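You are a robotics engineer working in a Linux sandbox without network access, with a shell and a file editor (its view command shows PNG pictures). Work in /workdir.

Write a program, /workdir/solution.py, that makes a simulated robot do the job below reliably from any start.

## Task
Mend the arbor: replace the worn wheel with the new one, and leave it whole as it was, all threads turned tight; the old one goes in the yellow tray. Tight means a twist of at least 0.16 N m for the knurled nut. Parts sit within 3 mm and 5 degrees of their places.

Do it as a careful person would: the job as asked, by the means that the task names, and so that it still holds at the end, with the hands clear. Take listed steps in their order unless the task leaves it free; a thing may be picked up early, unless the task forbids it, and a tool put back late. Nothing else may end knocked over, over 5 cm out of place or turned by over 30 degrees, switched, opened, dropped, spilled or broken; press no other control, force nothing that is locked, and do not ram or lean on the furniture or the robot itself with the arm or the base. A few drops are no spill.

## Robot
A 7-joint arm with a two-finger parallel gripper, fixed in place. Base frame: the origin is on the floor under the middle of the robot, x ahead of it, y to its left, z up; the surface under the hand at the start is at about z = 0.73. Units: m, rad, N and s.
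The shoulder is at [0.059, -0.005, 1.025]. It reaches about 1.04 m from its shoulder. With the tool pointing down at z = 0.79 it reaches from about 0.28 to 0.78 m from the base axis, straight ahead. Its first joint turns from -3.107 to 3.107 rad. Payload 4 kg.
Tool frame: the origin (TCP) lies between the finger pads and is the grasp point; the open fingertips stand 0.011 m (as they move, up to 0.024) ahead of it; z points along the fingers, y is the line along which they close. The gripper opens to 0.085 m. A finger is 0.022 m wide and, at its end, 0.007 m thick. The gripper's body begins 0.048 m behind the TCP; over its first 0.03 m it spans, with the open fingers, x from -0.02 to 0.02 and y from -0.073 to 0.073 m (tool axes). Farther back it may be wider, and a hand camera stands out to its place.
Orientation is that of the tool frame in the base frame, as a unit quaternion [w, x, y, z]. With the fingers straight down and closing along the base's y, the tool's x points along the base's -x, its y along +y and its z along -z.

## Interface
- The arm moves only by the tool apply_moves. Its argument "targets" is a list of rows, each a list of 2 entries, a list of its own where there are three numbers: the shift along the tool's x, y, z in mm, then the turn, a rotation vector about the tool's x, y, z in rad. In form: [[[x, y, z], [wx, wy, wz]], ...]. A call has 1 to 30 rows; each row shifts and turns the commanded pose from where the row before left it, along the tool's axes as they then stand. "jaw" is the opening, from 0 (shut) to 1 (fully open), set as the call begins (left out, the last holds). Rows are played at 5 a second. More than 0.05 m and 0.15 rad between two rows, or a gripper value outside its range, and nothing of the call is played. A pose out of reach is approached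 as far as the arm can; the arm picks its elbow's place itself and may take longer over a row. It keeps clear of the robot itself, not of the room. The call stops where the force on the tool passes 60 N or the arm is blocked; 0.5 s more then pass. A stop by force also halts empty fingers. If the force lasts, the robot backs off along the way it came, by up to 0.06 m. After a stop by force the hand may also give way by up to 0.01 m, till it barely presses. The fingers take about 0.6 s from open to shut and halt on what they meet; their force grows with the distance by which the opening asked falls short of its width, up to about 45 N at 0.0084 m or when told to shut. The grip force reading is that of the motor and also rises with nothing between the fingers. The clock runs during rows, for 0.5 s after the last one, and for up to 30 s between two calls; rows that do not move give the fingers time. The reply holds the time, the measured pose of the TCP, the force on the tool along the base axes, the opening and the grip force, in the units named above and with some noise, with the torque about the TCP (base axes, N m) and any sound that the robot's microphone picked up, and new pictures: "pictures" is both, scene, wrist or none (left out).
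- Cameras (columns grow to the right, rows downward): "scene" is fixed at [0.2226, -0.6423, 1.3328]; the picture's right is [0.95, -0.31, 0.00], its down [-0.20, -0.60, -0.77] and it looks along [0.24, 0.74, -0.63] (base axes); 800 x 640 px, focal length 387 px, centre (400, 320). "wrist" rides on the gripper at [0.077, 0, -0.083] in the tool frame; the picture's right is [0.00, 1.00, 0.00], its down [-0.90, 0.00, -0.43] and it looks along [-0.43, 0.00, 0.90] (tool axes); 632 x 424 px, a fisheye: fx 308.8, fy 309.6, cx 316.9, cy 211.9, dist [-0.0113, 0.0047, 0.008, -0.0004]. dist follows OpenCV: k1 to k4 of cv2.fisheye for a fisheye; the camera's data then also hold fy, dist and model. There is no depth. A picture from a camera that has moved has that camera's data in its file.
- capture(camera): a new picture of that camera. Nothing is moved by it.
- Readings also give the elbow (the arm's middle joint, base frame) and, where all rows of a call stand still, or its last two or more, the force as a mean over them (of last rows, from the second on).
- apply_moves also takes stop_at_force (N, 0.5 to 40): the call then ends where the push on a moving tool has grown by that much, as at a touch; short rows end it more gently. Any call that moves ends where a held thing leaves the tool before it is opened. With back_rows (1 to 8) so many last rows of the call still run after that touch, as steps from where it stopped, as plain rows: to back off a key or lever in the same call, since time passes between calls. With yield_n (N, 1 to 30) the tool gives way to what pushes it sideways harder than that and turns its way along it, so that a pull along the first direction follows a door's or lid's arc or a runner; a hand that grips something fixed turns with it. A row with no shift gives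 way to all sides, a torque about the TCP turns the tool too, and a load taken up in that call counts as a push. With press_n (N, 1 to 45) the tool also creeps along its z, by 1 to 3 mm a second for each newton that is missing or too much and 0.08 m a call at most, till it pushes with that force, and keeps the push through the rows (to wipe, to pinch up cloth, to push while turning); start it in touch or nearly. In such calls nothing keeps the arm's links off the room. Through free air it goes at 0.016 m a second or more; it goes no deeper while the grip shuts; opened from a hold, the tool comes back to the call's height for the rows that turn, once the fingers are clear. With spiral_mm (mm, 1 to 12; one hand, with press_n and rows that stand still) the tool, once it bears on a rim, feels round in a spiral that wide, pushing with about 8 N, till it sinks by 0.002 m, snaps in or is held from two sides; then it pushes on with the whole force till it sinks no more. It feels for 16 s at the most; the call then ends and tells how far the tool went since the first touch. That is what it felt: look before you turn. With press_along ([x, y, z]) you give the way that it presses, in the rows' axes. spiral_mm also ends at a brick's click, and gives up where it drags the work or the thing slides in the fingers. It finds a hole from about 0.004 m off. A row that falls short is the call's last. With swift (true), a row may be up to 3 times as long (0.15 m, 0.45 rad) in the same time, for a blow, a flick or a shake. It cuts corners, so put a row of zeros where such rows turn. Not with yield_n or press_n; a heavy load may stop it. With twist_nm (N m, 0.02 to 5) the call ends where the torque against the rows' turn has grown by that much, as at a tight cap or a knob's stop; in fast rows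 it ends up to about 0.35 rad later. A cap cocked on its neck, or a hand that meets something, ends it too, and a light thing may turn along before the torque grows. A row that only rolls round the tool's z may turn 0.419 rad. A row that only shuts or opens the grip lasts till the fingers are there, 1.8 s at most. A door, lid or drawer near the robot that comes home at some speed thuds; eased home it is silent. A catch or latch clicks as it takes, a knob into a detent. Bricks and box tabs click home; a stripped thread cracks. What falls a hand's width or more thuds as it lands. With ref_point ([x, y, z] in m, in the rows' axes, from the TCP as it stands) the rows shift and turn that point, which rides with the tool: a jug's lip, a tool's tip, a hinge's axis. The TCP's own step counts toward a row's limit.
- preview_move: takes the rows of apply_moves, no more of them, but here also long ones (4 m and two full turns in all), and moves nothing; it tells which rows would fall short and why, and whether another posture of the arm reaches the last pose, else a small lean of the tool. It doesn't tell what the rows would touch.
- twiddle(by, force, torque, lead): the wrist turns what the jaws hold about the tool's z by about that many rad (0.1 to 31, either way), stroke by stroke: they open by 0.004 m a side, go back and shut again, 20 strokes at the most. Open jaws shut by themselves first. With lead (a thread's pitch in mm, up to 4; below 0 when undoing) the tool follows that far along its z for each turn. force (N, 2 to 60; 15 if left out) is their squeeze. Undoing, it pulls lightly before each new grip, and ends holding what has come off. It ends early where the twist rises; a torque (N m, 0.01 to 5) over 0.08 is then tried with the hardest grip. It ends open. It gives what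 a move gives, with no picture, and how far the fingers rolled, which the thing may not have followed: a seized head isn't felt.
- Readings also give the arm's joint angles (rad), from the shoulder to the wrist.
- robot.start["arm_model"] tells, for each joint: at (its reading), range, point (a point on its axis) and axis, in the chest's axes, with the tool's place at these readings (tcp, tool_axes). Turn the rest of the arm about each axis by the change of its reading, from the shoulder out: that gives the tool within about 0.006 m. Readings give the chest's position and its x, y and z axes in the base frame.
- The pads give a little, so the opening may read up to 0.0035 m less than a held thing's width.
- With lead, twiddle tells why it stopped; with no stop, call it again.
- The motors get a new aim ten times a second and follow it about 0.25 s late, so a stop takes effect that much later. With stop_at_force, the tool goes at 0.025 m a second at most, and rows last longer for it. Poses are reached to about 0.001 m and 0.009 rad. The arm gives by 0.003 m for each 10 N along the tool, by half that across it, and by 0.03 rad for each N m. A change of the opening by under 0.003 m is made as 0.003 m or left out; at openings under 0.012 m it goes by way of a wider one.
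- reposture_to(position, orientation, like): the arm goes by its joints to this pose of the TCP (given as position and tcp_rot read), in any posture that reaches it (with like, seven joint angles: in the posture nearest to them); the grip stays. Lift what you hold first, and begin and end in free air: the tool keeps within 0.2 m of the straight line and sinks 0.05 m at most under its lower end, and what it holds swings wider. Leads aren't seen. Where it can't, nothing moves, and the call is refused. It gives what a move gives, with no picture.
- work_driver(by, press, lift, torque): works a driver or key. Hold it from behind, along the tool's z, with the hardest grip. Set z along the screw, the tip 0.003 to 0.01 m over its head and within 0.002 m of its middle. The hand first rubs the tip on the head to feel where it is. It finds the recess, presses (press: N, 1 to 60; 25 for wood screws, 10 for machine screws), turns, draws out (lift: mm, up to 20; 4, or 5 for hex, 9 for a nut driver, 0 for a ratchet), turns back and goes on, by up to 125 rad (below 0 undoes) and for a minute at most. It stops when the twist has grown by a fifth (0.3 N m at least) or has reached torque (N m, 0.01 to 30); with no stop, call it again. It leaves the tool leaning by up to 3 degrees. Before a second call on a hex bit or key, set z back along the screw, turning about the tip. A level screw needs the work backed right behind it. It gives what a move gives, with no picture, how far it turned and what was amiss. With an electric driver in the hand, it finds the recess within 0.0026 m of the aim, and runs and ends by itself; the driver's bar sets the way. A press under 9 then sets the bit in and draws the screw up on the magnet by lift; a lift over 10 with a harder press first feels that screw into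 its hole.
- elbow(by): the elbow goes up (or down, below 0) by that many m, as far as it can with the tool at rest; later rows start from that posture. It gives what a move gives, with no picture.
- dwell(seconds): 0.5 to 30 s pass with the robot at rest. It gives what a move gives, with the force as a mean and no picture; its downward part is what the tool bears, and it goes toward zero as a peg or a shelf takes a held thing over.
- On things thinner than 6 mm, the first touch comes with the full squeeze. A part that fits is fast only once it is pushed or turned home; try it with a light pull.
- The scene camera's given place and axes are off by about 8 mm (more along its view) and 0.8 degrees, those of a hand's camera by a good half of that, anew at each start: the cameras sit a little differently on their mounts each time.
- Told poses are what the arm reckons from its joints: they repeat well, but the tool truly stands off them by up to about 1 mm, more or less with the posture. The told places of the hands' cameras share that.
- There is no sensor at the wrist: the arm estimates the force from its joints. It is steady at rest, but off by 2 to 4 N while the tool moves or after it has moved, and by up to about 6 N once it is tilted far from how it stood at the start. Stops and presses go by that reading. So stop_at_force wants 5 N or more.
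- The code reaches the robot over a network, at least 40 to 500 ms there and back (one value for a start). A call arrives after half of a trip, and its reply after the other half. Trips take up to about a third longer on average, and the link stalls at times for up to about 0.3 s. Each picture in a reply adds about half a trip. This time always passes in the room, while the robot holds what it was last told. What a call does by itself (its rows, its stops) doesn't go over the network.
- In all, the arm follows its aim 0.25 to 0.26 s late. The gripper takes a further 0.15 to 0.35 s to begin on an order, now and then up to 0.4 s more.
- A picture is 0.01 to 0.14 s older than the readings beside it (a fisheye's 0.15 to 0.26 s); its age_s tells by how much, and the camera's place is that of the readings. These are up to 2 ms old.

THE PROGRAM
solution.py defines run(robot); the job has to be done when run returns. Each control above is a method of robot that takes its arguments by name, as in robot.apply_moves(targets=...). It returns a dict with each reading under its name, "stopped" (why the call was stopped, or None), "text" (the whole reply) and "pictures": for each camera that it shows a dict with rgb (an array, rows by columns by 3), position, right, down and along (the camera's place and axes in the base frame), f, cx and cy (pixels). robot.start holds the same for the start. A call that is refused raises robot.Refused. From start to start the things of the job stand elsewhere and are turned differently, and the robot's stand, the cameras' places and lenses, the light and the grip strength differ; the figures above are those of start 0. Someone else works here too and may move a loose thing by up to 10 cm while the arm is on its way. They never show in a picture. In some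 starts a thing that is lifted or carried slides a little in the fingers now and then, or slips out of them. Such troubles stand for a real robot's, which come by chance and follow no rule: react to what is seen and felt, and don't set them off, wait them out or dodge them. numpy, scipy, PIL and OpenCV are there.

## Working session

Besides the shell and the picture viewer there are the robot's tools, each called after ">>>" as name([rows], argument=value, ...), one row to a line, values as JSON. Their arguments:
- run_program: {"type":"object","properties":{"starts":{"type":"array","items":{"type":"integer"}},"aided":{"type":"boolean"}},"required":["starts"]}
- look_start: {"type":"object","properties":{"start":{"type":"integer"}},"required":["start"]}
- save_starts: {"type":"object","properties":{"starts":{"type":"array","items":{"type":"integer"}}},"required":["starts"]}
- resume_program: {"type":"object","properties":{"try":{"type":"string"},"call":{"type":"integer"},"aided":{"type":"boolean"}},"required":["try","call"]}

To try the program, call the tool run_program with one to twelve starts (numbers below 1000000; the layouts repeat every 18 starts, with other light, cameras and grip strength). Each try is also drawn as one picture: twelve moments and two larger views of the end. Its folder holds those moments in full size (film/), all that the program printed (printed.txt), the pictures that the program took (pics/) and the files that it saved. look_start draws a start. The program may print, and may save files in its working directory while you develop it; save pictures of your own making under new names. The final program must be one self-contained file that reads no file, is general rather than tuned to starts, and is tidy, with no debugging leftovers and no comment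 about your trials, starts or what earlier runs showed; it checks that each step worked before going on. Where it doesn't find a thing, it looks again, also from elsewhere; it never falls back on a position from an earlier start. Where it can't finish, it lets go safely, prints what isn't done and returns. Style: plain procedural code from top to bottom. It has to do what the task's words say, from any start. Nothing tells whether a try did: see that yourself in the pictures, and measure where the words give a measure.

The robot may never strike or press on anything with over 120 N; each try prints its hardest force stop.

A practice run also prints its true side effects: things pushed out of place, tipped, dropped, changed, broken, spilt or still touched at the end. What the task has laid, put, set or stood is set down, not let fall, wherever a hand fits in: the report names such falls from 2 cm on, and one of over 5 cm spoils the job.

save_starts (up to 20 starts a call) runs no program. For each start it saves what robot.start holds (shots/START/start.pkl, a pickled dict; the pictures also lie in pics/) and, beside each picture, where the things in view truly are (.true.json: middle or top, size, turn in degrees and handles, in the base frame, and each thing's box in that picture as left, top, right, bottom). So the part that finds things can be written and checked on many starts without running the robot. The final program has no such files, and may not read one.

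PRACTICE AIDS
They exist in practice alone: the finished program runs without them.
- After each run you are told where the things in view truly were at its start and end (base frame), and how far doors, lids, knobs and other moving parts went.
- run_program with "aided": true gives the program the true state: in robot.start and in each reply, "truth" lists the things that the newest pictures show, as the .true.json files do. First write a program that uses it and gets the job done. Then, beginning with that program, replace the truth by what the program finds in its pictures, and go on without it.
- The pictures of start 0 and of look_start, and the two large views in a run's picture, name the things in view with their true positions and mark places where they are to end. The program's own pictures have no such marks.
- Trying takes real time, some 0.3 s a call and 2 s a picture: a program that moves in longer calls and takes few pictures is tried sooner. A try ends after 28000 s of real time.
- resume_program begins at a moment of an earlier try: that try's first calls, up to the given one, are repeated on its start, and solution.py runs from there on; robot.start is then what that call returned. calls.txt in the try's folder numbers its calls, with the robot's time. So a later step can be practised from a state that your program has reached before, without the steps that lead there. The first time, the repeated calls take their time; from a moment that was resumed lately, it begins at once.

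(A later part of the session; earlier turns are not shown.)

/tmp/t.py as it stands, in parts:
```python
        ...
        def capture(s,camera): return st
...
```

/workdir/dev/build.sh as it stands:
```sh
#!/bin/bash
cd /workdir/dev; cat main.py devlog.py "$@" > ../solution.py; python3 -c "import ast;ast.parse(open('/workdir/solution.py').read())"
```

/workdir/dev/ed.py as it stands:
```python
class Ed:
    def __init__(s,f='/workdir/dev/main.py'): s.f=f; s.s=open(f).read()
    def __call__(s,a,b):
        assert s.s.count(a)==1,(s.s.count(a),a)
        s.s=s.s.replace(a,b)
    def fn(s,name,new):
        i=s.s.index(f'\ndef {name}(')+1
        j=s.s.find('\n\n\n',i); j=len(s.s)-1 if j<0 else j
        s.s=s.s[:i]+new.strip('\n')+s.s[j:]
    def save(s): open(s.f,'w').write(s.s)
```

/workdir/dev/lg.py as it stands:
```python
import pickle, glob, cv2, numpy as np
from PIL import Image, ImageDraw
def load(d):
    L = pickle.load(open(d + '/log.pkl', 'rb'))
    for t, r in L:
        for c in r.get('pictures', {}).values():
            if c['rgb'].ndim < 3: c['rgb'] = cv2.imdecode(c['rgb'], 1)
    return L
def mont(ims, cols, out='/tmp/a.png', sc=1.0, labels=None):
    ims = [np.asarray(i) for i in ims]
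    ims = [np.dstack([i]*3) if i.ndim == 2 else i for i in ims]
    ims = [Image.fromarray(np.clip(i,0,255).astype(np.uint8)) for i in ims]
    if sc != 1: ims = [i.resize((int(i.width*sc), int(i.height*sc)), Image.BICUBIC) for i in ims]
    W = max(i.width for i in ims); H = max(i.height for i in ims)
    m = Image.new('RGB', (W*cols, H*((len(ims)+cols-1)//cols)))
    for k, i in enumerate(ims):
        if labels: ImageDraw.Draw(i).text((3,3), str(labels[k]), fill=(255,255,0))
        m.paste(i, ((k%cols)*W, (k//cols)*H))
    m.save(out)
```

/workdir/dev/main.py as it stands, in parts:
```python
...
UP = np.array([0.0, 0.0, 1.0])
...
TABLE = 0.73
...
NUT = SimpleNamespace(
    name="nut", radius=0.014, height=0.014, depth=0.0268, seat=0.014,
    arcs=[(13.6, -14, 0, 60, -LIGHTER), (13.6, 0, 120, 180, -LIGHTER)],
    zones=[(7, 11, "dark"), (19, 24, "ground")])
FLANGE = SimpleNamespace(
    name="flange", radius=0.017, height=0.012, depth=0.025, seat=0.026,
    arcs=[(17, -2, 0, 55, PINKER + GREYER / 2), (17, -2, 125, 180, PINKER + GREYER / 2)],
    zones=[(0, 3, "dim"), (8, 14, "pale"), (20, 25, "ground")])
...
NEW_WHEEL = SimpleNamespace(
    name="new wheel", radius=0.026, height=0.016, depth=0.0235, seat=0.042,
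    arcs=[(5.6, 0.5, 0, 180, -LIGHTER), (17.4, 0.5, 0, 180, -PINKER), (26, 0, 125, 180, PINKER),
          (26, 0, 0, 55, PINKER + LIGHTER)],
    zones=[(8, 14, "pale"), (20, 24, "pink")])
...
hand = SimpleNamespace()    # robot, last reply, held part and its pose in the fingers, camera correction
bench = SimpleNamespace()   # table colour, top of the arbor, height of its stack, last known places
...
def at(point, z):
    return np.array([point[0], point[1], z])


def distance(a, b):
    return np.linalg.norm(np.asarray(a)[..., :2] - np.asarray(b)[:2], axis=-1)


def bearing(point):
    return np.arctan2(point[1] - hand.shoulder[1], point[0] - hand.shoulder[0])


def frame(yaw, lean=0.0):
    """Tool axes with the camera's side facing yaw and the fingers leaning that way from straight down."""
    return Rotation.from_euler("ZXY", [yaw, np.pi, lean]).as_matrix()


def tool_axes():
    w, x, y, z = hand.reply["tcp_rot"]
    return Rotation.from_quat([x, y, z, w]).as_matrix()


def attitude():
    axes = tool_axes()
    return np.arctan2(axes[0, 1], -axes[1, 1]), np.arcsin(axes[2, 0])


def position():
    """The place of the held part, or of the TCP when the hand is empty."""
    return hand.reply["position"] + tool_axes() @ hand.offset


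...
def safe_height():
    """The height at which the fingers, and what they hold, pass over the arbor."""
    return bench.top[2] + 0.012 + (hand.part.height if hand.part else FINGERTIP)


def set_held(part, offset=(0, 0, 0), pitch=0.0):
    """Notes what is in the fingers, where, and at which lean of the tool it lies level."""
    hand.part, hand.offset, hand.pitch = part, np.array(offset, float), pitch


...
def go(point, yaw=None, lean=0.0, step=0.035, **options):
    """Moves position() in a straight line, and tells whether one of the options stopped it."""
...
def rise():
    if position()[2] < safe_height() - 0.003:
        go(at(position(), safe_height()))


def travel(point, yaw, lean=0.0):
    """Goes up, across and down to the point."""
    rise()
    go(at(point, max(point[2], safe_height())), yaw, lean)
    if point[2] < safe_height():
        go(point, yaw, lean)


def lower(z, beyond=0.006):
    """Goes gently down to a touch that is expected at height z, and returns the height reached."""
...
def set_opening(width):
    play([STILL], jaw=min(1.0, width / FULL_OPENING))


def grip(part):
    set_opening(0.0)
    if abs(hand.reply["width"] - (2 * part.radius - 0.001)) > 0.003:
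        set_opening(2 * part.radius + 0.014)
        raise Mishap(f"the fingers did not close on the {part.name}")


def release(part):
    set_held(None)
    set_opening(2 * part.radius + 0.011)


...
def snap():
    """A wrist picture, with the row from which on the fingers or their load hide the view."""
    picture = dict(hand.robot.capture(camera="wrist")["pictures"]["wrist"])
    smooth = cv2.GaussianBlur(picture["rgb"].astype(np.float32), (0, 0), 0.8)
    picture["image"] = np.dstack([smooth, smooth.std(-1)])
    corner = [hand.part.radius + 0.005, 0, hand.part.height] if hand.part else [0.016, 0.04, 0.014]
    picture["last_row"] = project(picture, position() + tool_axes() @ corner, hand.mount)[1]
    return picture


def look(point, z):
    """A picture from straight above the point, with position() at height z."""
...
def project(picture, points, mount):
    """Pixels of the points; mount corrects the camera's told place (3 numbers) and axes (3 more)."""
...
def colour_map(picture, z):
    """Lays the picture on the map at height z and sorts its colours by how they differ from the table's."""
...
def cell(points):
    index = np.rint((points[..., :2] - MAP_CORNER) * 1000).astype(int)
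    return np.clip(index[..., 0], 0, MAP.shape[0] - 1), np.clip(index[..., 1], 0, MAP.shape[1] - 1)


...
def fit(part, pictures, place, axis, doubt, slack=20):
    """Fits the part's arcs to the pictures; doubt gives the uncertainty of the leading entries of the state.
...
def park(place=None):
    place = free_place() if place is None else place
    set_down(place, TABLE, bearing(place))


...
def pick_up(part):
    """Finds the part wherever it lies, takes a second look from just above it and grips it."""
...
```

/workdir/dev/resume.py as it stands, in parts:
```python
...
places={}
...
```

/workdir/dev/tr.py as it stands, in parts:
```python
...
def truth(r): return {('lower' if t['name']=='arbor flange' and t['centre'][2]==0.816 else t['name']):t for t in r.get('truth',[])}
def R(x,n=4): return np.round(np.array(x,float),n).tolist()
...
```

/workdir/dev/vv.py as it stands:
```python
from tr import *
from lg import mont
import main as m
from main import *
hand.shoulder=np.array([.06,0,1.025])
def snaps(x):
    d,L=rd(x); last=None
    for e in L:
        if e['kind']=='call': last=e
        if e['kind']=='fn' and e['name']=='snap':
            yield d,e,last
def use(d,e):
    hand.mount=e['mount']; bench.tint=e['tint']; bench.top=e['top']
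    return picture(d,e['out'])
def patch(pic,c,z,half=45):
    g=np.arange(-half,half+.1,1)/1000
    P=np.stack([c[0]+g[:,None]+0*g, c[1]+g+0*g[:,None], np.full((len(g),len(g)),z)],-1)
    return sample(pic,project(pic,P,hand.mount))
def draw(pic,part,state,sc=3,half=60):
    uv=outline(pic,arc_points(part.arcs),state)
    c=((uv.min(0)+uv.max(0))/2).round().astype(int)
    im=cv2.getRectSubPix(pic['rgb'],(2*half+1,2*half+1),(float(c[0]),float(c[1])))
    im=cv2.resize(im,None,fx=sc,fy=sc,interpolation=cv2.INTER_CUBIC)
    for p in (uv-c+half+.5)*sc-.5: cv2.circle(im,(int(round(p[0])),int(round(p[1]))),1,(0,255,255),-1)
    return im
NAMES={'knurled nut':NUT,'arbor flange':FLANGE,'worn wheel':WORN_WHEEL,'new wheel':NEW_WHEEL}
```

>>> run_program(starts=[1012,1024,1021,1003,1044,1023,8,1009,14,1042,1022,1039], aided=true)

```text
start 1012: the program ran to its end; ended at 607 s after 275 calls; force stops 0; side effects: none; picture: runs/016_start1012/film.png
truly, at the start (base frame, m): arbor middle [0.675, -0.137, 0.796], turned -61.0 degrees; new wheel middle [0.778, 0.06, 0.746], turned -127.0 degrees; arbor flange middle [0.675, -0.137, 0.844], turned -61.0 degrees; knurled nut middle [0.675, -0.137, 0.857], turned -61.0 degrees; worn wheel middle [0.675, -0.137, 0.83], turned -61.0 degrees; tray top [0.7, -0.359, 0.734], turned -93.0 degrees
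truly, at the end (base frame, m): arbor middle [0.675, -0.137, 0.796], turned -61.0 degrees; new wheel middle [0.675, -0.137, 0.83], turned -88.0 degrees; arbor flange middle [0.675, -0.137, 0.844], turned 30.0 degrees; knurled nut middle [0.675, -0.137, 0.857], turned -87.0 degrees; worn wheel middle [0.701, -0.358, 0.742], turned -51.0 degrees; tray top [0.7, -0.359, 0.734], turned -93.0 degrees; yellow tray middle [0.7, -0.359, 0.745], turned -93.0 degrees
Done: the new wheel is on, the nut is tight and the worn wheel is in the tray.

start 1024: the program ran to its end; ended at 576 s after 267 calls; force stops 0; side effects: none; picture: runs/016_start1024/film.png
truly, at the start (base frame, m): arbor middle [0.715, -0.103, 0.796], turned -48.0 degrees; new wheel middle [0.683, 0.043, 0.747], turned 158.0 degrees; arbor flange middle [0.715, -0.103, 0.844], turned -48.0 degrees; knurled nut middle [0.715, -0.103, 0.857], turned -48.0 degrees; worn wheel middle [0.715, -0.103, 0.83], turned -48.0 degrees; tray top [0.707, -0.281, 0.734], turned -81.0 degrees; wheel board middle [0.724, 0.145, 0.74], turned -71.0 degrees
truly, at the end (base frame, m): arbor middle [0.715, -0.103, 0.796], turned -48.0 degrees; new wheel middle [0.715, -0.103, 0.83], turned -125.0 degrees; arbor flange middle [0.715, -0.103, 0.844], turned 39.0 degrees; knurled nut middle [0.715, -0.103, 0.857], turned -56.0 degrees; worn wheel middle [0.707, -0.278, 0.742], turned -31.0 degrees; tray top [0.708, -0.281, 0.734], turned -81.0 degrees; yellow tray middle [0.708, -0.281, 0.745], turned -81.0 degrees
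Done: the new wheel is on, the nut is tight and the worn wheel is in the tray.

start 1021: the program ran to its end; ended at 566 s after 261 calls; force stops 0; side effects: none; picture: runs/016_start1021/film.png
truly, at the start (base frame, m): arbor middle [0.74, 0.005, 0.796], turned -47.0 degrees; new wheel middle [0.66, 0.232, 0.747], turned -159.0 degrees; arbor flange middle [0.74, 0.005, 0.844], turned -47.0 degrees; knurled nut middle [0.74, 0.005, 0.857], turned -47.0 degrees; worn wheel middle [0.74, 0.005, 0.83], turned -47.0 degrees; tray top [0.753, -0.187, 0.734], turned -123.0 degrees
truly, at the end (base frame, m): arbor middle [0.74, 0.005, 0.796], turned -47.0 degrees; new wheel middle [0.74, 0.005, 0.83], turned -82.0 degrees; arbor flange middle [0.74, 0.005, 0.844], turned 43.0 degrees; knurled nut middle [0.74, 0.005, 0.857], turned -76.0 degrees; worn wheel middle [0.753, -0.187, 0.742], turned -79.0 degrees; tray top [0.753, -0.187, 0.734], turned -123.0 degrees; yellow tray middle [0.753, -0.187, 0.745], turned -123.0 degrees; wheel board middle [0.659, 0.201, 0.74], turned -89.0 degrees
Done: the new wheel is on, the nut is tight and the worn wheel is in the tray.

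start 1003: the program ran to its end; ended at 641 s after 263 calls; force stops 0; side effects: none; picture: runs/016_start1003/film.png
truly, at the start (base frame, m): arbor middle [0.74, 0.005, 0.796], turned -47.0 degrees; new wheel middle [0.66, 0.232, 0.747], turned -159.0 degrees; arbor flange middle [0.74, 0.005, 0.844], turned -47.0 degrees; knurled nut middle [0.74, 0.005, 0.857], turned -47.0 degrees; worn wheel middle [0.74, 0.005, 0.83], turned -47.0 degrees; tray top [0.753, -0.187, 0.734], turned -123.0 degrees
truly, at the end (base frame, m): arbor middle [0.74, 0.005, 0.796], turned -47.0 degrees; new wheel middle [0.74, 0.005, 0.83], turned -84.0 degrees; arbor flange middle [0.74, 0.005, 0.844], turned 43.0 degrees; knurled nut middle [0.74, 0.005, 0.857], turned -76.0 degrees; worn wheel middle [0.754, -0.186, 0.742], turned -78.0 degrees; tray top [0.755, -0.187, 0.734], turned -123.0 degrees; yellow tray middle [0.755, -0.187, 0.745], turned -123.0 degrees; wheel board middle [0.659, 0.202, 0.74], turned -89.0 degrees
Done: the new wheel is on, the nut is tight and the worn wheel is in the tray.

start 1044: the program ran to its end; ended at 537 s after 269 calls; force stops 0; side effects: none; picture: runs/016_start1044/film.png
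truly, at the start (base frame, m): arbor middle [0.569, 0.021, 0.796], turned -80.0 degrees; new wheel middle [0.49, 0.233, 0.747], turned -4.0 degrees; arbor flange middle [0.569, 0.021, 0.844], turned -80.0 degrees; knurled nut middle [0.569, 0.021, 0.857], turned -80.0 degrees; worn wheel middle [0.569, 0.021, 0.83], turned -80.0 degrees; tray top [0.51, -0.231, 0.734], turned -98.0 degrees; wheel board middle [0.53, 0.241, 0.74], turned -110.0 degrees; yellow tray middle [0.51, -0.231, 0.745], turned -98.0 degrees; end stop middle [0.775, 0.005, 0.752], turned -103.0 degrees
truly, at the end (base frame, m): arbor middle [0.569, 0.021, 0.796], turned -80.0 degrees; new wheel middle [0.569, 0.021, 0.83], turned 59.0 degrees; arbor flange middle [0.569, 0.021, 0.844], turned 11.0 degrees; knurled nut middle [0.569, 0.021, 0.857], turned -112.0 degrees; worn wheel middle [0.51, -0.231, 0.742], turned -91.0 degrees; tray top [0.51, -0.232, 0.734], turned -98.0 degrees; yellow tray middle [0.51, -0.232, 0.745], turned -98.0 degrees
Done: the new wheel is on, the nut is tight and the worn wheel is in the tray.

start 1023: the program ran to its end; ended at 559 s after 308 calls; force stops 0; side effects: none; picture: runs/016_start1023/film.png
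truly, at the start (base frame, m): arbor middle [0.651, -0.043, 0.796], turned -119.0 degrees; new wheel middle [0.517, 0.224, 0.747], turned -57.0 degrees; arbor flange middle [0.651, -0.043, 0.844], turned -119.0 degrees; knurled nut middle [0.651, -0.043, 0.857], turned -119.0 degrees; worn wheel middle [0.651, -0.043, 0.83], turned -119.0 degrees; tray top [0.53, -0.293, 0.734], turned -64.0 degrees; wheel board middle [0.557, 0.201, 0.74], turned -123.0 degrees; black plug middle [0.606, 0.429, 0.737], turned 90.0 degrees
truly, at the end (base frame, m): arbor middle [0.651, -0.043, 0.796], turned -119.0 degrees; new wheel middle [0.65, -0.043, 0.83], turned 3.0 degrees; arbor flange middle [0.65, -0.043, 0.844], turned -29.0 degrees; knurled nut middle [0.583, -0.035, 0.744], turned -116.0 degrees; worn wheel middle [0.531, -0.292, 0.742], turned -90.0 degrees; tray top [0.53, -0.293, 0.734], turned -64.0 degrees; end stop middle [0.775, -0.045, 0.752], turned -103.0 degrees; yellow tray middle [0.53, -0.293, 0.745], turned -64.0 degrees
Trying again: the nut slipped out of the fingers.
Trying again: the nut is nowhere to be seen.
Trying again: the nut is nowhere to be seen.
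Trying again: the nut is nowhere to be seen.
Trying again: the nut is nowhere to be seen.
Trying again: the nut is nowhere to be seen.
Stopped: the nut is nowhere to be seen. Not done: put the nut on, tighten the nut, check the tray.

start 8: the program ran to its end; ended at 530 s after 270 calls; force stops 0; side effects: none; picture: runs/016_start8/film.png
truly, at the start (base frame, m): arbor middle [0.541, -0.136, 0.796], turned -77.0 degrees; new wheel middle [0.492, 0.004, 0.747], turned 6.0 degrees; arbor flange middle [0.541, -0.136, 0.844], turned -77.0 degrees; knurled nut middle [0.541, -0.136, 0.857], turned -77.0 degrees; worn wheel middle [0.541, -0.136, 0.83], turned -77.0 degrees; tray top [0.547, -0.339, 0.734], turned -90.0 degrees; wheel board middle [0.492, 0.098, 0.74], turned -76.0 degrees; black plug middle [0.605, 0.329, 0.737], turned 90.0 degrees; black plug middle [0.605, 0.365, 0.737], turned 90.0 degrees; red plug middle [0.605, 0.386, 0.737], turned 90.0 degrees; red plug middle [0.605, 0.422, 0.737], turned 90.0 degrees
truly, at the end (base frame, m): arbor middle [0.541, -0.136, 0.796], turned -77.0 degrees; new wheel middle [0.542, -0.136, 0.83], turned 79.0 degrees; arbor flange middle [0.542, -0.136, 0.844], turned 13.0 degrees; knurled nut middle [0.541, -0.136, 0.857], turned -122.0 degrees; worn wheel middle [0.548, -0.341, 0.742], turned -61.0 degrees; tray top [0.547, -0.34, 0.734], turned -90.0 degrees; yellow tray middle [0.547, -0.34, 0.745], turned -90.0 degrees; end stop middle [0.775, -0.145, 0.752], turned -103.0 degrees
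Done: the new wheel is on, the nut is tight and the worn wheel is in the tray.

start 1009: the program ran to its end; ended at 649 s after 300 calls; force stops 0; side effects: none; picture: runs/016_start1009/film.png
truly, at the start (base frame, m): arbor middle [0.754, -0.11, 0.796], turned -150.0 degrees; new wheel middle [0.68, 0.043, 0.747], turned 128.0 degrees; arbor flange middle [0.754, -0.11, 0.844], turned -150.0 degrees; knurled nut middle [0.754, -0.11, 0.857], turned -150.0 degrees; worn wheel middle [0.754, -0.11, 0.83], turned -150.0 degrees; tray top [0.709, -0.343, 0.734], turned -90.0 degrees; wheel board middle [0.71, 0.157, 0.74], turned -66.0 degrees
truly, at the end (base frame, m): arbor middle [0.754, -0.11, 0.796], turned -150.0 degrees; new wheel middle [0.754, -0.11, 0.83], turned -152.0 degrees; arbor flange middle [0.754, -0.11, 0.844], turned -51.0 degrees; knurled nut middle [0.754, -0.11, 0.857], turned -174.0 degrees; worn wheel middle [0.708, -0.342, 0.742], turned -140.0 degrees; tray top [0.71, -0.343, 0.734], turned -90.0 degrees; yellow tray middle [0.71, -0.343, 0.745], turned -90.0 degrees
Trying again: the flange slipped out of the fingers.
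Done: the new wheel is on, the nut is tight and the worn wheel is in the tray.

start 14: the program ran to its end; ended at 559 s after 263 calls; force stops 0; side effects: none; picture: runs/016_start14/film.png
truly, at the start (base frame, m): arbor middle [0.543, -0.043, 0.796], turned -94.0 degrees; new wheel middle [0.524, 0.208, 0.747], turned 133.0 degrees; arbor flange middle [0.543, -0.043, 0.844], turned -94.0 degrees; knurled nut middle [0.543, -0.043, 0.857], turned -94.0 degrees; worn wheel middle [0.543, -0.043, 0.83], turned -94.0 degrees; tray top [0.624, -0.217, 0.734], turned -68.0 degrees; yellow tray middle [0.624, -0.217, 0.745], turned -68.0 degrees
truly, at the end (base frame, m): arbor middle [0.543, -0.043, 0.796], turned -94.0 degrees; new wheel middle [0.543, -0.043, 0.83], turned -167.0 degrees; arbor flange middle [0.543, -0.043, 0.844], turned -4.0 degrees; knurled nut middle [0.543, -0.043, 0.857], turned -109.0 degrees; worn wheel middle [0.623, -0.218, 0.742], turned -67.0 degrees; tray top [0.624, -0.217, 0.734], turned -68.0 degrees; yellow tray middle [0.624, -0.217, 0.745], turned -68.0 degrees
Done: the new wheel is on, the nut is tight and the worn wheel is in the tray.

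start 1042: the program ran to its end; ended at 552 s after 278 calls; force stops 0; side effects: none; picture: runs/016_start1042/film.png
truly, at the start (base frame, m): arbor middle [0.715, -0.103, 0.796], turned -48.0 degrees; new wheel middle [0.683, 0.043, 0.747], turned 158.0 degrees; arbor flange middle [0.715, -0.103, 0.844], turned -48.0 degrees; knurled nut middle [0.715, -0.103, 0.857], turned -48.0 degrees; worn wheel middle [0.715, -0.103, 0.83], turned -48.0 degrees; tray top [0.707, -0.281, 0.734], turned -81.0 degrees; wheel board middle [0.724, 0.145, 0.74], turned -71.0 degrees
truly, at the end (base frame, m): arbor middle [0.715, -0.103, 0.796], turned -48.0 degrees; new wheel middle [0.715, -0.103, 0.83], turned -121.0 degrees; arbor flange middle [0.715, -0.103, 0.844], turned 36.0 degrees; knurled nut middle [0.715, -0.103, 0.857], turned -80.0 degrees; worn wheel middle [0.708, -0.281, 0.742], turned -31.0 degrees; tray top [0.707, -0.281, 0.734], turned -81.0 degrees; yellow tray middle [0.707, -0.281, 0.745], turned -81.0 degrees
Done: the new wheel is on, the nut is tight and the worn wheel is in the tray.

start 1022: the program ran to its end; ended at 579 s after 289 calls; force stops 0; side effects: none; picture: runs/016_start1022/film.png
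truly, at the start (base frame, m): arbor middle [0.543, -0.043, 0.796], turned -94.0 degrees; new wheel middle [0.524, 0.208, 0.747], turned 133.0 degrees; arbor flange middle [0.543, -0.043, 0.844], turned -94.0 degrees; knurled nut middle [0.543, -0.043, 0.857], turned -94.0 degrees; worn wheel middle [0.543, -0.043, 0.83], turned -94.0 degrees; tray top [0.624, -0.217, 0.734], turned -68.0 degrees; wheel board middle [0.563, 0.184, 0.74], turned -99.0 degrees; yellow tray middle [0.624, -0.217, 0.745], turned -68.0 degrees
truly, at the end (base frame, m): arbor middle [0.543, -0.043, 0.796], turned -94.0 degrees; new wheel middle [0.543, -0.043, 0.83], turned -170.0 degrees; arbor flange middle [0.543, -0.043, 0.844], turned -4.0 degrees; knurled nut middle [0.543, -0.043, 0.857], turned -111.0 degrees; worn wheel middle [0.624, -0.216, 0.742], turned -68.0 degrees; tray top [0.625, -0.218, 0.734], turned -68.0 degrees; yellow tray middle [0.625, -0.218, 0.745], turned -68.0 degrees
Trying again: the new wheel slipped out of the fingers.
Trying again: the new wheel is not where it was seen.
Done: the new wheel is on, the nut is tight and the worn wheel is in the tray.

start 1039: the program ran to its end; ended at 576 s after 293 calls; force stops 0; side effects: none; picture: runs/016_start1039/film.png
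truly, at the start (base frame, m): arbor middle [0.74, 0.005, 0.796], turned -47.0 degrees; new wheel middle [0.66, 0.232, 0.747], turned -159.0 degrees; arbor flange middle [0.74, 0.005, 0.844], turned -47.0 degrees; knurled nut middle [0.74, 0.005, 0.857], turned -47.0 degrees; worn wheel middle [0.74, 0.005, 0.83], turned -47.0 degrees; tray top [0.753, -0.187, 0.734], turned -123.0 degrees; yellow tray middle [0.753, -0.187, 0.745], turned -123.0 degrees
truly, at the end (base frame, m): arbor middle [0.74, 0.004, 0.796], turned -47.0 degrees; new wheel middle [0.74, 0.004, 0.83], turned -49.0 degrees; arbor flange middle [0.74, 0.004, 0.844], turned 44.0 degrees; knurled nut middle [0.74, 0.004, 0.857], turned -87.0 degrees; worn wheel middle [0.753, -0.189, 0.742], turned -80.0 degrees; tray top [0.753, -0.187, 0.734], turned -123.0 degrees; yellow tray middle [0.753, -0.187, 0.745], turned -123.0 degrees
Trying again: the fingers do not get round the new wheel.
Trying again: the fingers did not close on the new wheel.
Done: the new wheel is on, the nut is tight and the worn wheel is in the tray.
```

```bash
cd /workdir/dev; python3 t9.py 016 | cut -c1-420; python3 tr.py 016_start1039 122 165 | grep -v "fit new wheel n1\|travel>go\|rise>go\|stack_h" | awk '/fit new/{c++; if(c%7!=0)next}1' | cut -c1-200
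```

```text
start1003 tilts [0, 0, 0, 0] Tz [0.28, 0.08, 0.48]
start1009 tilts [0, 0, 0, 0] Tz [0.5, 0.18, 0.3] [161 the flange slipped out of the fingers] at[0.582, -0.163, 0.8] retry>put_on>pick_up ->arbor flange[0.579, -0.171, 0.736]/0
start1012 tilts [0, 0, 0, 0] Tz [0.14, 0.57, 0.5]
start1021 tilts [0, 0, 0, 0] Tz [0.39, 0.23, 0.18]
start1022 tilts [0, 0, 0, 0] Tz [-0.03, 0.32, 0.26] [132 the new wheel slipped out of the fingers] at[0.524, 0.209, 0.808] retry>put_on>pick_up ->new wheel[0.524, 0.206, 0.747]/0 [144 the new wheel is not where it was seen]
start1023 tilts [90, 0, 0, 0] Tz [] [71 the nut slipped out of the fingers] at[0.559, -0.038, 0.902] retry>take_off>park>set_down>travel ->knurled nut[0.583, -0.035, 0.744]/90 [192 the nut is nowhere to be seen] [214 the nut is nowhere to be seen] [238 the nut is nowhere to be seen] [260 the nut is nowhere to be seen] [284 the nut is nowhere to be seen] [306 the nut is nowhere to be seen]
start1024 tilts [0, 0, 0, 0] Tz [-0.01, 0.51, 0.19]
start1039 tilts [0, 0, 0, 0] Tz [0.42, 0.21, 0.36] [131 the fingers do not get round the new whe] [143 the fingers did not close on the new whe]
start1042 tilts [0, 0, 0, 0] Tz [0.15, 0.6, 0.46]
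start1044 tilts [0, 0, 0, 0] Tz [0.27, 0.01, 0.3]
6_start14 tilts [0, 0, 0, 0] Tz [0.47, 0.35, 0.1]
16_start8 tilts [0, 0, 0, 0] Tz [0.33, 0.06, 0.59]
122 SNAP run>stow_worn_wheel>search>look>snap new wh[0.66, 0.232, 0.747]/0 arbor [0.595, -0.079, 0.736]/0 knurle[0.579, 0.004, 0.737]/0 worn w[0.753, -0.189, 0.742]/0
   tray_outline [array([ 0.75243407, -0.18783218]), np.float64(-0.5763755044477529), np.True_]
   fit worn wheel n1 [0.7527, -0.19, 0.7511, -0.0145, 0.0013] q0.98
   spot_part [ 0.752 -0.19 ]
   tray_outline [array([ 0.75243407, -0.18783218]), np.float64(-0.5763755044477529), np.True_]
   stow_worn_wheel None
124 SNAP run>put_on>pick_up>search>look>snap new wh[0.66, 0.232, 0.747]/0 arbor [0.595, -0.079, 0.736]/0 knurle[0.579, 0.004, 0.737]/0 worn w[0.753, -0.189, 0.742]/0
   spot_part [0.659 0.23 ]
   plan_grip [array([0.6592311 , 0.2304735 , 0.75883852]), np.float64(0.3672297547360878), np.float64(-3.0814879110195774e-33)]
127 SNAP run>put_on>pick_up>snap new wh[0.66, 0.232, 0.747]/0 arbor [0.595, -0.079, 0.736]/0 knurle[0.579, 0.004, 0.737]/0 worn w[0.753, -0.189, 0.742]/0
   fit new wheel n2 [0.6591, 0.231, 0.7547, 0.0698, 0.0147] q0.95
   plan_grip [array([0.65917164, 0.23118399, 0.76286635]), np.float64(0.3682956881772244), np.float64(-3.0814879110195774e-33)]
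128 268s run>put_on>pick_up>go x2  p[0.6584, 0.2319, 0.8072] F[-1.0, 0.0, 2.0] Tz0.05 w0.0853 
129 270s run>put_on>pick_up>set_opening x1 {'jaw': 0.753} p[0.6584, 0.2318, 0.8072] F[-1.0, 0.0, 2.0] Tz0.05 w0.0644 
130 273s run>put_on>pick_up>go x13 {'stop_at_force': 7} p[0.6598, 0.2317, 0.7676] F[-1.0, 1.0, 7.0] Tz0.14 w0.0648 
131 274s run>put_on>pick_up>go x3  p[0.6589, 0.2297, 0.8034] F[1.0, 0.0, 1.0] Tz-0.03 w0.0644 
   !! put_on: the fingers do not get round the new wheel
133 276s run>put_on>pick_up>search>look>set_opening x1 {'jaw': 1.0} p[0.659, 0.2311, 0.9009] F[-2.0, 2.0, 1.0] Tz0.1 w0.0853 
135 SNAP run>put_on>pick_up>search>look>snap new wh[0.66, 0.232, 0.747]/0 arbor [0.595, -0.079, 0.736]/0 knurle[0.579, 0.004, 0.737]/0 worn w[0.753, -0.189, 0.742]/0
   spot_part [0.659 0.231]
   plan_grip [array([0.65873211, 0.2314572 , 0.75829768]), np.float64(1.028939368838216), np.float64(6.162975822039155e-33)]
138 SNAP run>put_on>pick_up>snap new wh[0.66, 0.232, 0.747]/0 arbor [0.595, -0.079, 0.736]/0 knurle[0.579, 0.004, 0.737]/0 worn w[0.753, -0.189, 0.742]/0
   fit new wheel n2 [0.6594, 0.2313, 0.7568, 0.0534, -0.0342] q0.99
   plan_grip [array([0.65921786, 0.23123468, 0.7639364 ]), np.float64(1.0283434110993799), np.float64(-6.162975822039155e-33)]
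139 284s run>put_on>pick_up>go x2  p[0.6593, 0.2317, 0.8092] F[0.0, 1.0, 1.0] Tz0.15 w0.0853 
140 285s run>put_on>pick_up>set_opening x1 {'jaw': 0.753} p[0.6592, 0.2317, 0.8091] F[-0.0, 1.0, 2.0] Tz0.11 w0.0644 
141 288s run>put_on>pick_up>go x13 {'stop_at_force': 7} p[0.6584, 0.2323, 0.7634] F[-2.0, 2.0, 3.0] Tz0.24 w0.0644 
142 294s run>put_on>pick_up>grip>set_opening x1 {'jaw': 0.0} p[0.6595, 0.2321, 0.7644] F[-2.0, 2.0, 3.0] Tz0.23 w0.0575 
143 295s run>put_on>pick_up>grip>set_opening x1 {'jaw': 0.776} p[0.6591, 0.232, 0.7632] F[-0.0, 1.0, -0.0] Tz0.3 w0.0664 
   !! put_on: the fingers did not close on the new wheel
145 298s run>put_on>pick_up>search>look>set_opening x1 {'jaw': 1.0} p[0.6587, 0.2317, 0.9008] F[0.0, -1.0, 1.0] Tz-0.02 w0.0853 
147 SNAP run>put_on>pick_up>search>look>snap new wh[0.662, 0.23, 0.747]/0 arbor [0.595, -0.079, 0.736]/0 knurle[0.579, 0.004, 0.737]/0 worn w[0.753, -0.189, 0.742]/0
   spot_part [0.66  0.229]
   plan_grip [array([0.66020779, 0.22919277, 0.75805724]), np.float64(-0.2951769003237948), np.float64(0.0)]
150 SNAP run>put_on>pick_up>snap new wh[0.662, 0.23, 0.747]/0 arbor [0.595, -0.079, 0.736]/0 knurle[0.579, 0.004, 0.737]/0 worn w[0.753, -0.189, 0.742]/0
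   fit new wheel n2 [0.6604, 0.2294, 0.7542, 0.0474, 0.0043] q1.00
   plan_grip [array([0.66040202, 0.22937825, 0.76197019]), np.float64(-0.2950151045868729), np.float64(0.0)]
151 306s run>put_on>pick_up>go x2  p[0.6605, 0.2295, 0.8069] F[-1.0, 1.0, 0.0] Tz0.02 w0.0853 
152 307s run>put_on>pick_up>set_opening x1 {'jaw': 0.753} p[0.6605, 0.2295, 0.8069] F[-1.0, 1.0, 0.0] Tz0.02 w0.0644 
153 310s run>put_on>pick_up>go x13 {'stop_at_force': 7} p[0.6605, 0.229, 0.7627] F[-0.0, -0.0, 1.0] Tz0.05 w0.0644 
154 312s run>put_on>pick_up>grip>set_opening x1 {'jaw': 0.0} p[0.6603, 0.2292, 0.7628] F[-0.0, 0.0, 1.0] Tz-0.03 w0.0512 
155 313s run>put_on>pick_up>go x3  p[0.6601, 0.2294, 0.8076] F[1.0, -1.0, 1.0] Tz0.01 w0.0512 
158 SNAP run>put_on>slide_on>check_grip>snap new wh[0.739, 0.005, 0.885]/0 arbor [0.595, -0.079, 0.736]/0 knurle[0.579, 0.004, 0.737]/0 worn w[0.753, -0.189, 0.742]/0
   check_grip True [0.7, -0.0, 7.4] 0.003
159 320s run>put_on>slide_on>go x2  p[0.7394, 0.0026, 0.895] F[-0.0, 1.0, 1.0] Tz0.11 w0.0512 
160 320s run>put_on>slide_on>go x2  p[0.7393, 0.0025, 0.8943] F[-0.0, 0.0, -0.0] Tz0.24 w0.0512 
161 325s run>put_on>slide_on>lower>go x20 {'stop_at_force': 7} p[0.7397, 0.0027, 0.8458] F[-1.0, 1.0, 2.0] Tz0.21 w0.0508 stopped in row 20: the force on the tool changed by as much as was ask
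162 326s run>put_on>slide_on>release>set_opening x1 {'jaw': 0.741} p[0.7397, 0.0026, 0.8458] F[-1.0, 1.0, 2.0] Tz0.21 w0.0631 
```

```bash
cd /workdir/dev; python3 - <<'E'
from vv import *
ims=[];lab=[]
for d,e,last in snaps('016_start1039'):
    if e['n']==124:
        pic=use(d,e); c=np.array([.659,.231]); ims.append(patch(pic,c,.747,60)[...,:3]); C=colour_map(pic,.747); i,j=cell(c)
        ims.append(np.dstack([C[k][i-60:i+61,j-60:j+61]*255 for k in('wood','table','pale')])); lab+=['1039','wood/table/pale']
for d,e,last in snaps('016_start1023'):
    t=truth(last['reply']).get('knurled nut')
    if t and t['tilt']==90 and len(ims)<12 and e['n'] in range(72,190):
        pic=use(d,e); uv=project(pic,np.array(t['centre']),hand.mount)
        if 20<uv[1]<pic['last_row']-15 and 100<uv[0]<540: ims.append(patch(pic,t['centre'],.75,60)[...,:3]); lab.append(f"{e['n']} {R(pic['position']-t['centre'],2)}")
mont(ims,4,sc=2.6,labels=lab)
E
```

```text
(no output)
```

View /tmp/a.png

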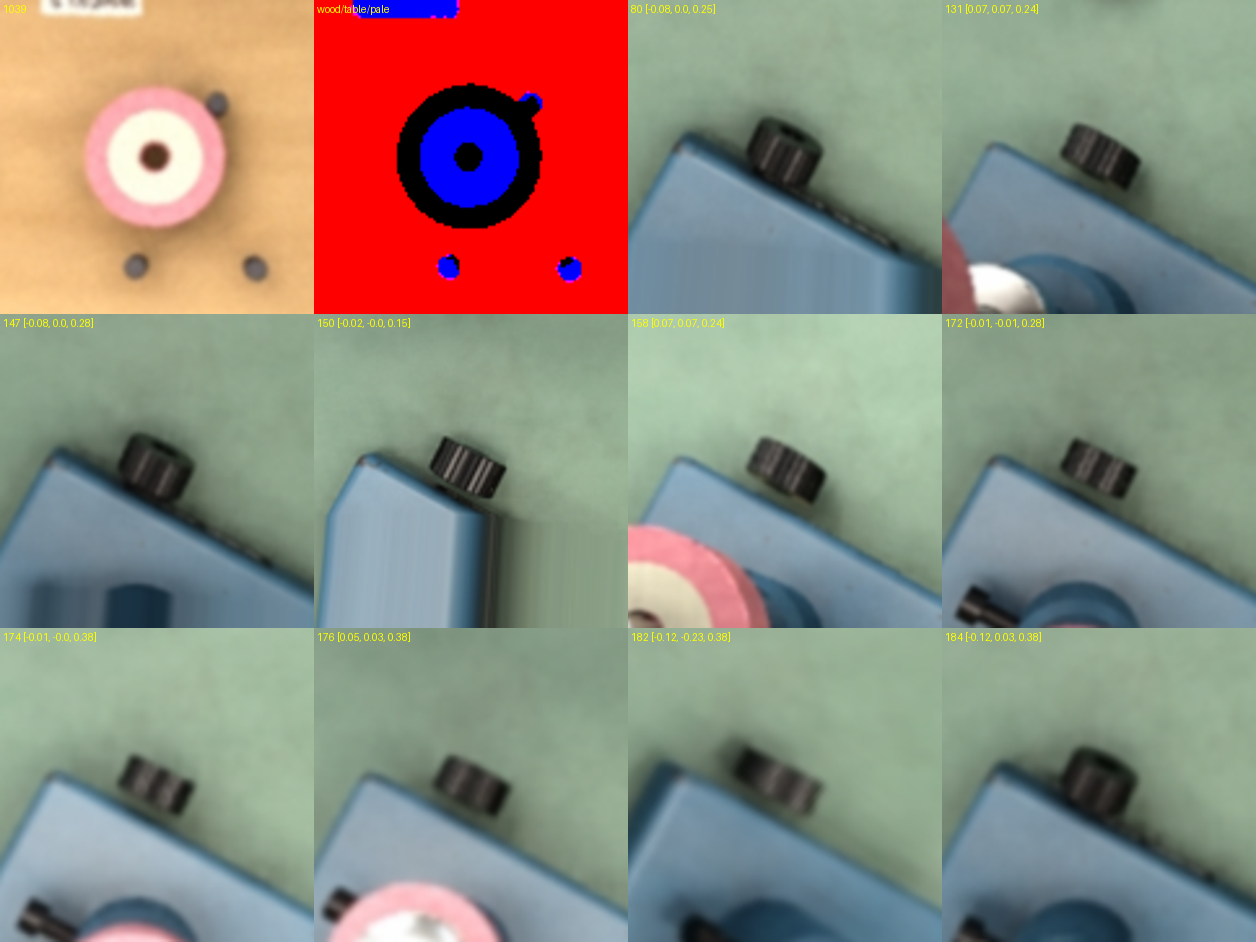

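```bash
cd /workdir/dev; python3 - <<'E'
from ed import Ed
r=Ed()
r('(colours["wood"] | colours["pale"]) *','(colours["wood"] | colours["pale"] & ~colours["dim"]) *')
r.save()
E
python3 tr.py 012_start54 118 132 | cut -c1-170 | grep -v "  fit"; cat > /tmp/b.py <<'E'
def true(robot,name):
    return [t for t in robot.capture(camera="wrist")["truth"] if t["name"]==name and t["centre"][2]<0.8][0]
def views(robot,c):
    for z,dx in ((safe_height()+0.03,0),(safe_height()+0.13,0.08)): look(np.array(c[:2])+[0,dx],z)
    travel(at(c,0.815),bearing(c)); snap()
def quarter(robot,part,name,yaw,a=-0.6,b=0.95):
    t=true(robot,name); c=np.array(t["centre"]); edge=45<t["tilt"]<135
    ax=frame(yaw,a); tcp=c-ax[:,2]*(part.depth-part.height/2)+(0 if edge else 0.005)*UP
    travel(tcp-0.05*ax[:,2],yaw,a); set_opening(2*part.radius+0.012)
    s=go(tcp,yaw,a,step=0.004,stop_at_force=7); grip(part)
    set_held(part,tool_axes().T@(c-position())*[1,0,1],0)
    go(at(c,0.79)); go(at(c,0.79),yaw,b); z=lower(TABLE+0.005)
    ax=tool_axes(); release(part); go(position()-0.05*ax[:,2]); rise()
    views(robot,c); t=true(robot,name); print(name,s,round(z,4),np.round(attitude(),2),t["centre"],t["tilt"],t["yaw"])
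def body(robot):
    for part,name in ((FLANGE,"arbor flange"),(NUT,"knurled nut")):
        c=bench.places[part.name]; views(robot,c)
        d=c-bench.top[:2]; yaw=np.arctan2(d[1],d[0])+np.pi/2
        yaw=bearing(c)+(yaw-bearing(c)+np.pi/2)%np.pi-np.pi/2
        try:
            quarter(robot,part,name,yaw); quarter(robot,part,name,yaw,0.0,0.8)
        except Mishap as m: print(m)
    pick_up(NEW_WHEEL); park(); c=bench.places["new wheel"]; views(robot,c)
    d=c[:2]-bench.top[:2]; yaw=np.arctan2(d[1],d[0])+np.pi/2
    yaw=bearing(c)+(yaw-bearing(c)+np.pi/2)%np.pi-np.pi/2
    quarter(robot,NEW_WHEEL,"new wheel",yaw); quarter(robot,NEW_WHEEL,"new wheel",yaw,0.0,0.8)
E
python3 resume.py 012_start56 122 /tmp/b.py
```

```text
118 260s run>take_off>lay_in_tray>set_down>travel>go x4  p[0.5121, -0.2313, 0.8984] F[-1.0, -0.0, 0.0] Tz-0.01 w0.0517 
119 262s run>take_off>lay_in_tray>set_down>travel>go x4  p[0.5113, -0.231, 0.8028] F[-1.0, -0.0, 0.0] Tz-0.13 w0.0517 
120 266s run>take_off>lay_in_tray>set_down>lower>go x21 {'stop_at_force': 7} p[0.5117, -0.2313, 0.7579] F[-1.0, -1.0, 3.0] Tz0.04 w0.0517 stopped in row 18: the force on 
121 267s e_off>lay_in_tray>set_down>release>set_opening x1 {'jaw': 0.741} p[0.5117, -0.2312, 0.7578] F[-1.0, -1.0, 2.0] Tz0.03 w0.0636 
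122 269s run>take_off>lay_in_tray>set_down>rise>go x6  p[0.5108, -0.2309, 0.901] F[0.0, 0.0, 0.0] Tz0.01 w0.0636 
   set_down None
123 271s ake_off>is_on_spindle>stack_height>set_opening x1 {'jaw': 0.212} p[0.5109, -0.2308, 0.9007] F[-0.0, -0.0, 0.0] Tz0.05 w0.0184 
124 273s >take_off>is_on_spindle>stack_height>travel>go x9  p[0.5706, 0.0205, 0.9003] F[0.0, -1.0, -0.0] Tz-0.05 w0.0184 
125 278s n>take_off>is_on_spindle>stack_height>lower>go x22 {'stop_at_force': 7} p[0.5708, 0.0204, 0.8458] F[-2.0, -1.0, 1.0] Tz0.02 w0.0184 stopped in row 21: the force 
126 279s run>take_off>is_on_spindle>stack_height>go x2  p[0.5706, 0.0203, 0.8496] F[0.0, -0.0, 0.0] Tz-0.06 w0.0184 
   stack_height 0.8216
   take_off None
127 281s run>stow_worn_wheel>search>look>rise>go x3  p[0.5711, 0.0207, 0.9] F[0.0, 0.0, -1.0] Tz0.07 w0.0184 
128 282s run>stow_worn_wheel>search>look>set_opening x1 {'jaw': 1.0} p[0.571, 0.0201, 0.8993] F[-0.0, 0.0, 1.0] Tz0.05 w0.0851 
129 285s run>stow_worn_wheel>search>look>travel>go x9  p[0.4721, -0.2108, 0.9296] F[1.0, 0.0, -0.0] Tz0.0 w0.0851 
130 SNAP run>stow_worn_wheel>search>look>snap new wh[0.49, 0.233, 0.747]/0 arbor [0.401, 0.096, 0.736]/0 knurle[0.411, 0.014, 0.737]/0 worn w[0.511, -0.231, 0.742]/0
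   tray_outline [array([ 0.51118374, -0.23185055]), np.float64(-0.14601220097939338), np.True_]
   spot_part [ 0.512 -0.231]
   tray_outline [array([ 0.51118374, -0.23185055]), np.float64(-0.14601220097939338), np.True_]
   stow_worn_wheel None
   stack_height 0.8216
131 289s run>put_on>pick_up>search>look>travel>go x13  p[0.4498, 0.2024, 0.9295] F[0.0, -1.0, 1.0] Tz-0.17 w0.0851 
132 SNAP run>put_on>pick_up>search>look>snap new wh[0.49, 0.233, 0.747]/0 arbor [0.401, 0.096, 0.736]/0 knurle[0.411, 0.014, 0.737]/0 worn w[0.511, -0.231, 0.742]/0
   spot_part [0.49  0.233]
   plan_grip [array([0.49045128, 0.23312996, 0.75823314]), np.float64(0.49626953669506135), np.float64(0.0)]
```

>>> resume_program(try="012_start56", call=122, aided=true)

```text
start 56: the program ran to its end; ended at 518 s after 181 calls; force stops 0; side effects: none; picture: runs/017_start56/film.png
truly, at the start (base frame, m): arbor middle [0.699, -0.155, 0.796], turned -115.0 degrees; new wheel middle [0.526, 0.139, 0.747], turned -26.0 degrees; arbor flange middle [0.699, -0.155, 0.844], turned -115.0 degrees; knurled nut middle [0.699, -0.155, 0.857], turned -115.0 degrees; worn wheel middle [0.699, -0.155, 0.83], turned -115.0 degrees; tray top [0.584, -0.398, 0.734], turned -71.0 degrees; yellow tray middle [0.584, -0.398, 0.745], turned -71.0 degrees
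truly, at the end (base frame, m): arbor middle [0.699, -0.155, 0.796], turned -115.0 degrees; new wheel middle [0.502, -0.197, 0.738], turned 149.0 degrees; arbor flange middle [0.595, -0.056, 0.736], turned 28.0 degrees; knurled nut middle [0.544, -0.115, 0.737], turned -179.0 degrees; worn wheel middle [0.584, -0.399, 0.742], turned -84.0 degrees; tray top [0.584, -0.398, 0.734], turned -71.0 degrees; yellow tray middle [0.584, -0.398, 0.745], turned -71.0 degrees; end stop middle [0.825, -0.145, 0.752], turned -103.0 degrees; wheel board middle [0.541, 0.127, 0.74], turned -121.0 degrees
arbor flange False 0.747 [-0.1 -0. ] [0.597, -0.054, 0.747] 90 -45.0
arbor flange False 0.7423 [-0.1  0. ] [0.595, -0.056, 0.736] 180 28.0
knurled nut False 0.7434 [-0.24 -0.  ] [0.543, -0.118, 0.744] 90 166.0
knurled nut False 0.7451 [-0.24  0.  ] [0.544, -0.115, 0.737] 180 -179.0
new wheel False 0.7541 [-0.4  0. ] [0.503, -0.204, 0.756] 90 -166.0
new wheel False 0.7536 [-0.43 -0.  ] [0.502, -0.197, 0.738] 180 149.0
```

```bash
cd /workdir/dev; python3 - <<'E'
from vv import *
ims=[];lab=[]
for d,e,last in snaps('017_start56'):
    if 'views' not in last['chain'] and 'look' not in last['chain'] and last['chain']!=['snap']: pass
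    pic=use(d,e)
    for n in ('arbor flange','knurled nut','new wheel'):
        t=truth(last['reply']).get(n)
        if t and t['tilt']>45 and distance(pic['position'],t['centre'])<.1 and project(pic,np.array(t['centre']),hand.mount)[1]<pic['last_row']-20:
            ims.append(patch(pic,t['centre'],t['centre'][2]+.005,40)[...,:3]); lab.append(f"{e['n']} {t['tilt']} {R(pic['position']-t['centre'],2)}")
print(len(ims)); mont(ims[:30],6,sc=2.7,labels=lab)
E
```

```text
36
```

View /tmp/a.png

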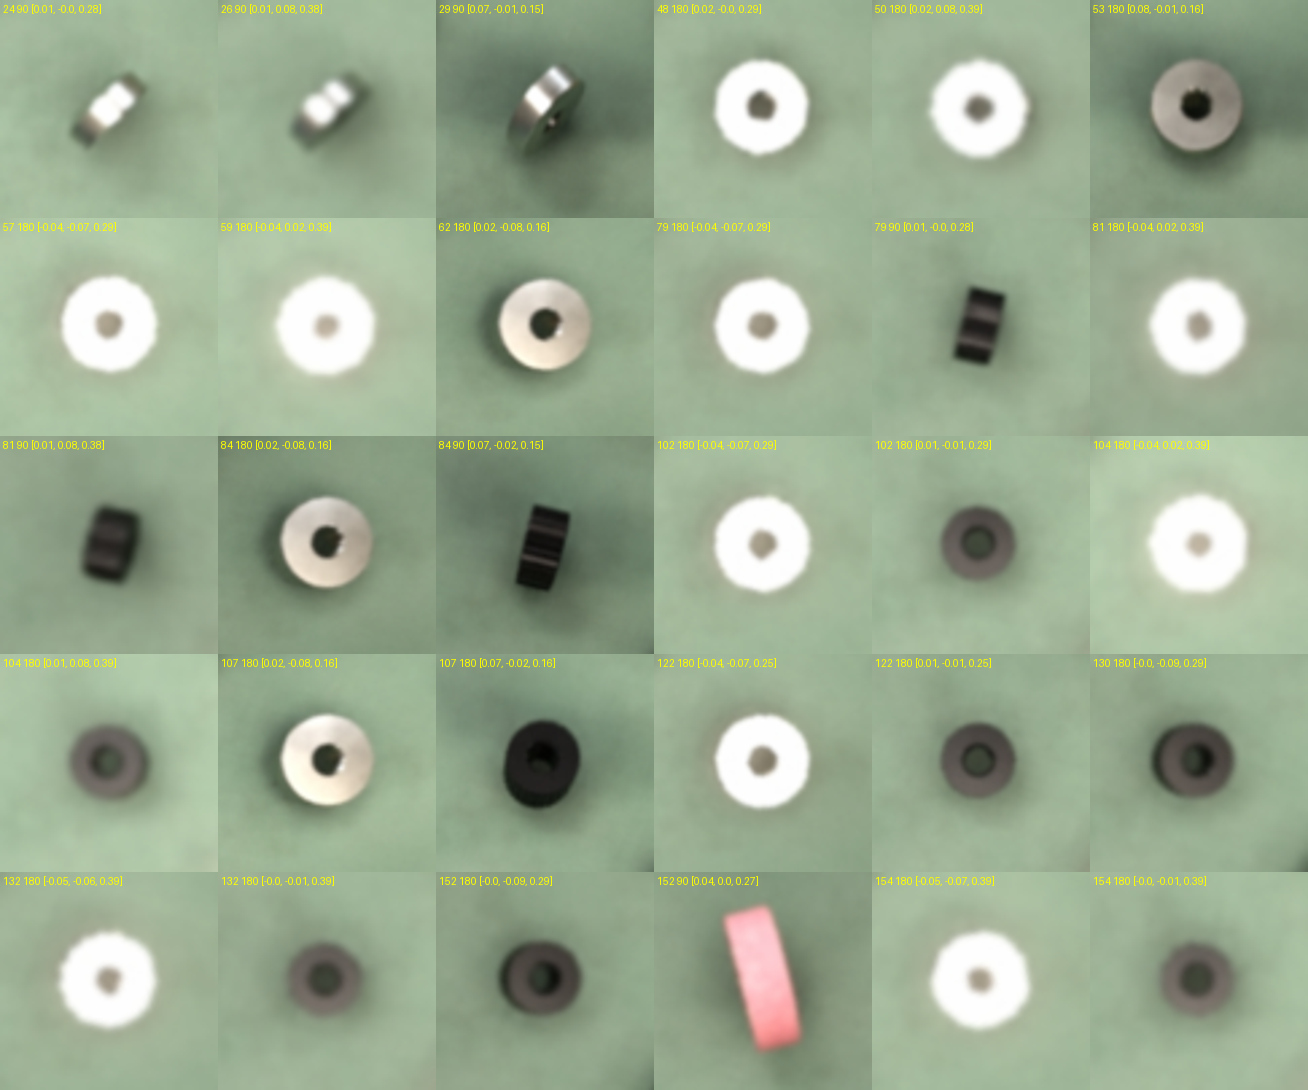

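```bash
cd /workdir/dev; cat > /tmp/t.py <<'E'
import sys; sys.path.insert(0,'/workdir/dev')
from vv import *
ims=[];lab=[]
g=np.mgrid[-20:21,-20:21]; rr=np.hypot(*g); ring=(rr>=8)&(rr<=14)
for x in ['017_start56']+[d.split('/')[-1] for d in sorted(glob.glob('/workdir/runs/01[26]_*'))]:
  for d,e,last in snaps(x):
    if last['part']: continue
    t=truth(last['reply']).get('new wheel')
    if x[:3]=='017' and t and t['tilt']==180 and distance(e['out']['position'],t['centre'])<.1:
        ims.append(patch(use(d,e),t['centre'],t['centre'][2]+.008,30)[...,:3]); lab.append('wheel 180')
    t=truth(last['reply']).get('arbor flange')
    if t and t['centre'][2]<.76 and t['tilt'] in(0,180) and distance(e['out']['position'],t['centre'])<.1 and e['out']['position'][2]<.92:
        pic=use(d,e)
        if project(pic,np.array(t['centre']),hand.mount)[1]>pic['last_row']-20: continue
        st,q=fit(FLANGE,[pic],np.array(t['centre'])+.006*UP,UP,[.002,.002,.0005],slack=5)
        P=patch(pic,st,st[2]-.001,20)[...,1]; A=np.c_[np.ones(ring.sum()),g[0][ring],g[1][ring]]; v=np.log(P[ring]+8)
        res=v-A@np.linalg.lstsq(A,v,rcond=None)[0]
        ims.append(patch(pic,st,st[2],30)[...,:3]); lab.append(f"{x[9:]} {t['tilt']} {res.std():.3f} q{q:.2f}")
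print(len(ims)); mont(ims[:56],8,sc=2.6,labels=lab)
E
python3 /tmp/t.py
```

```text
34
```

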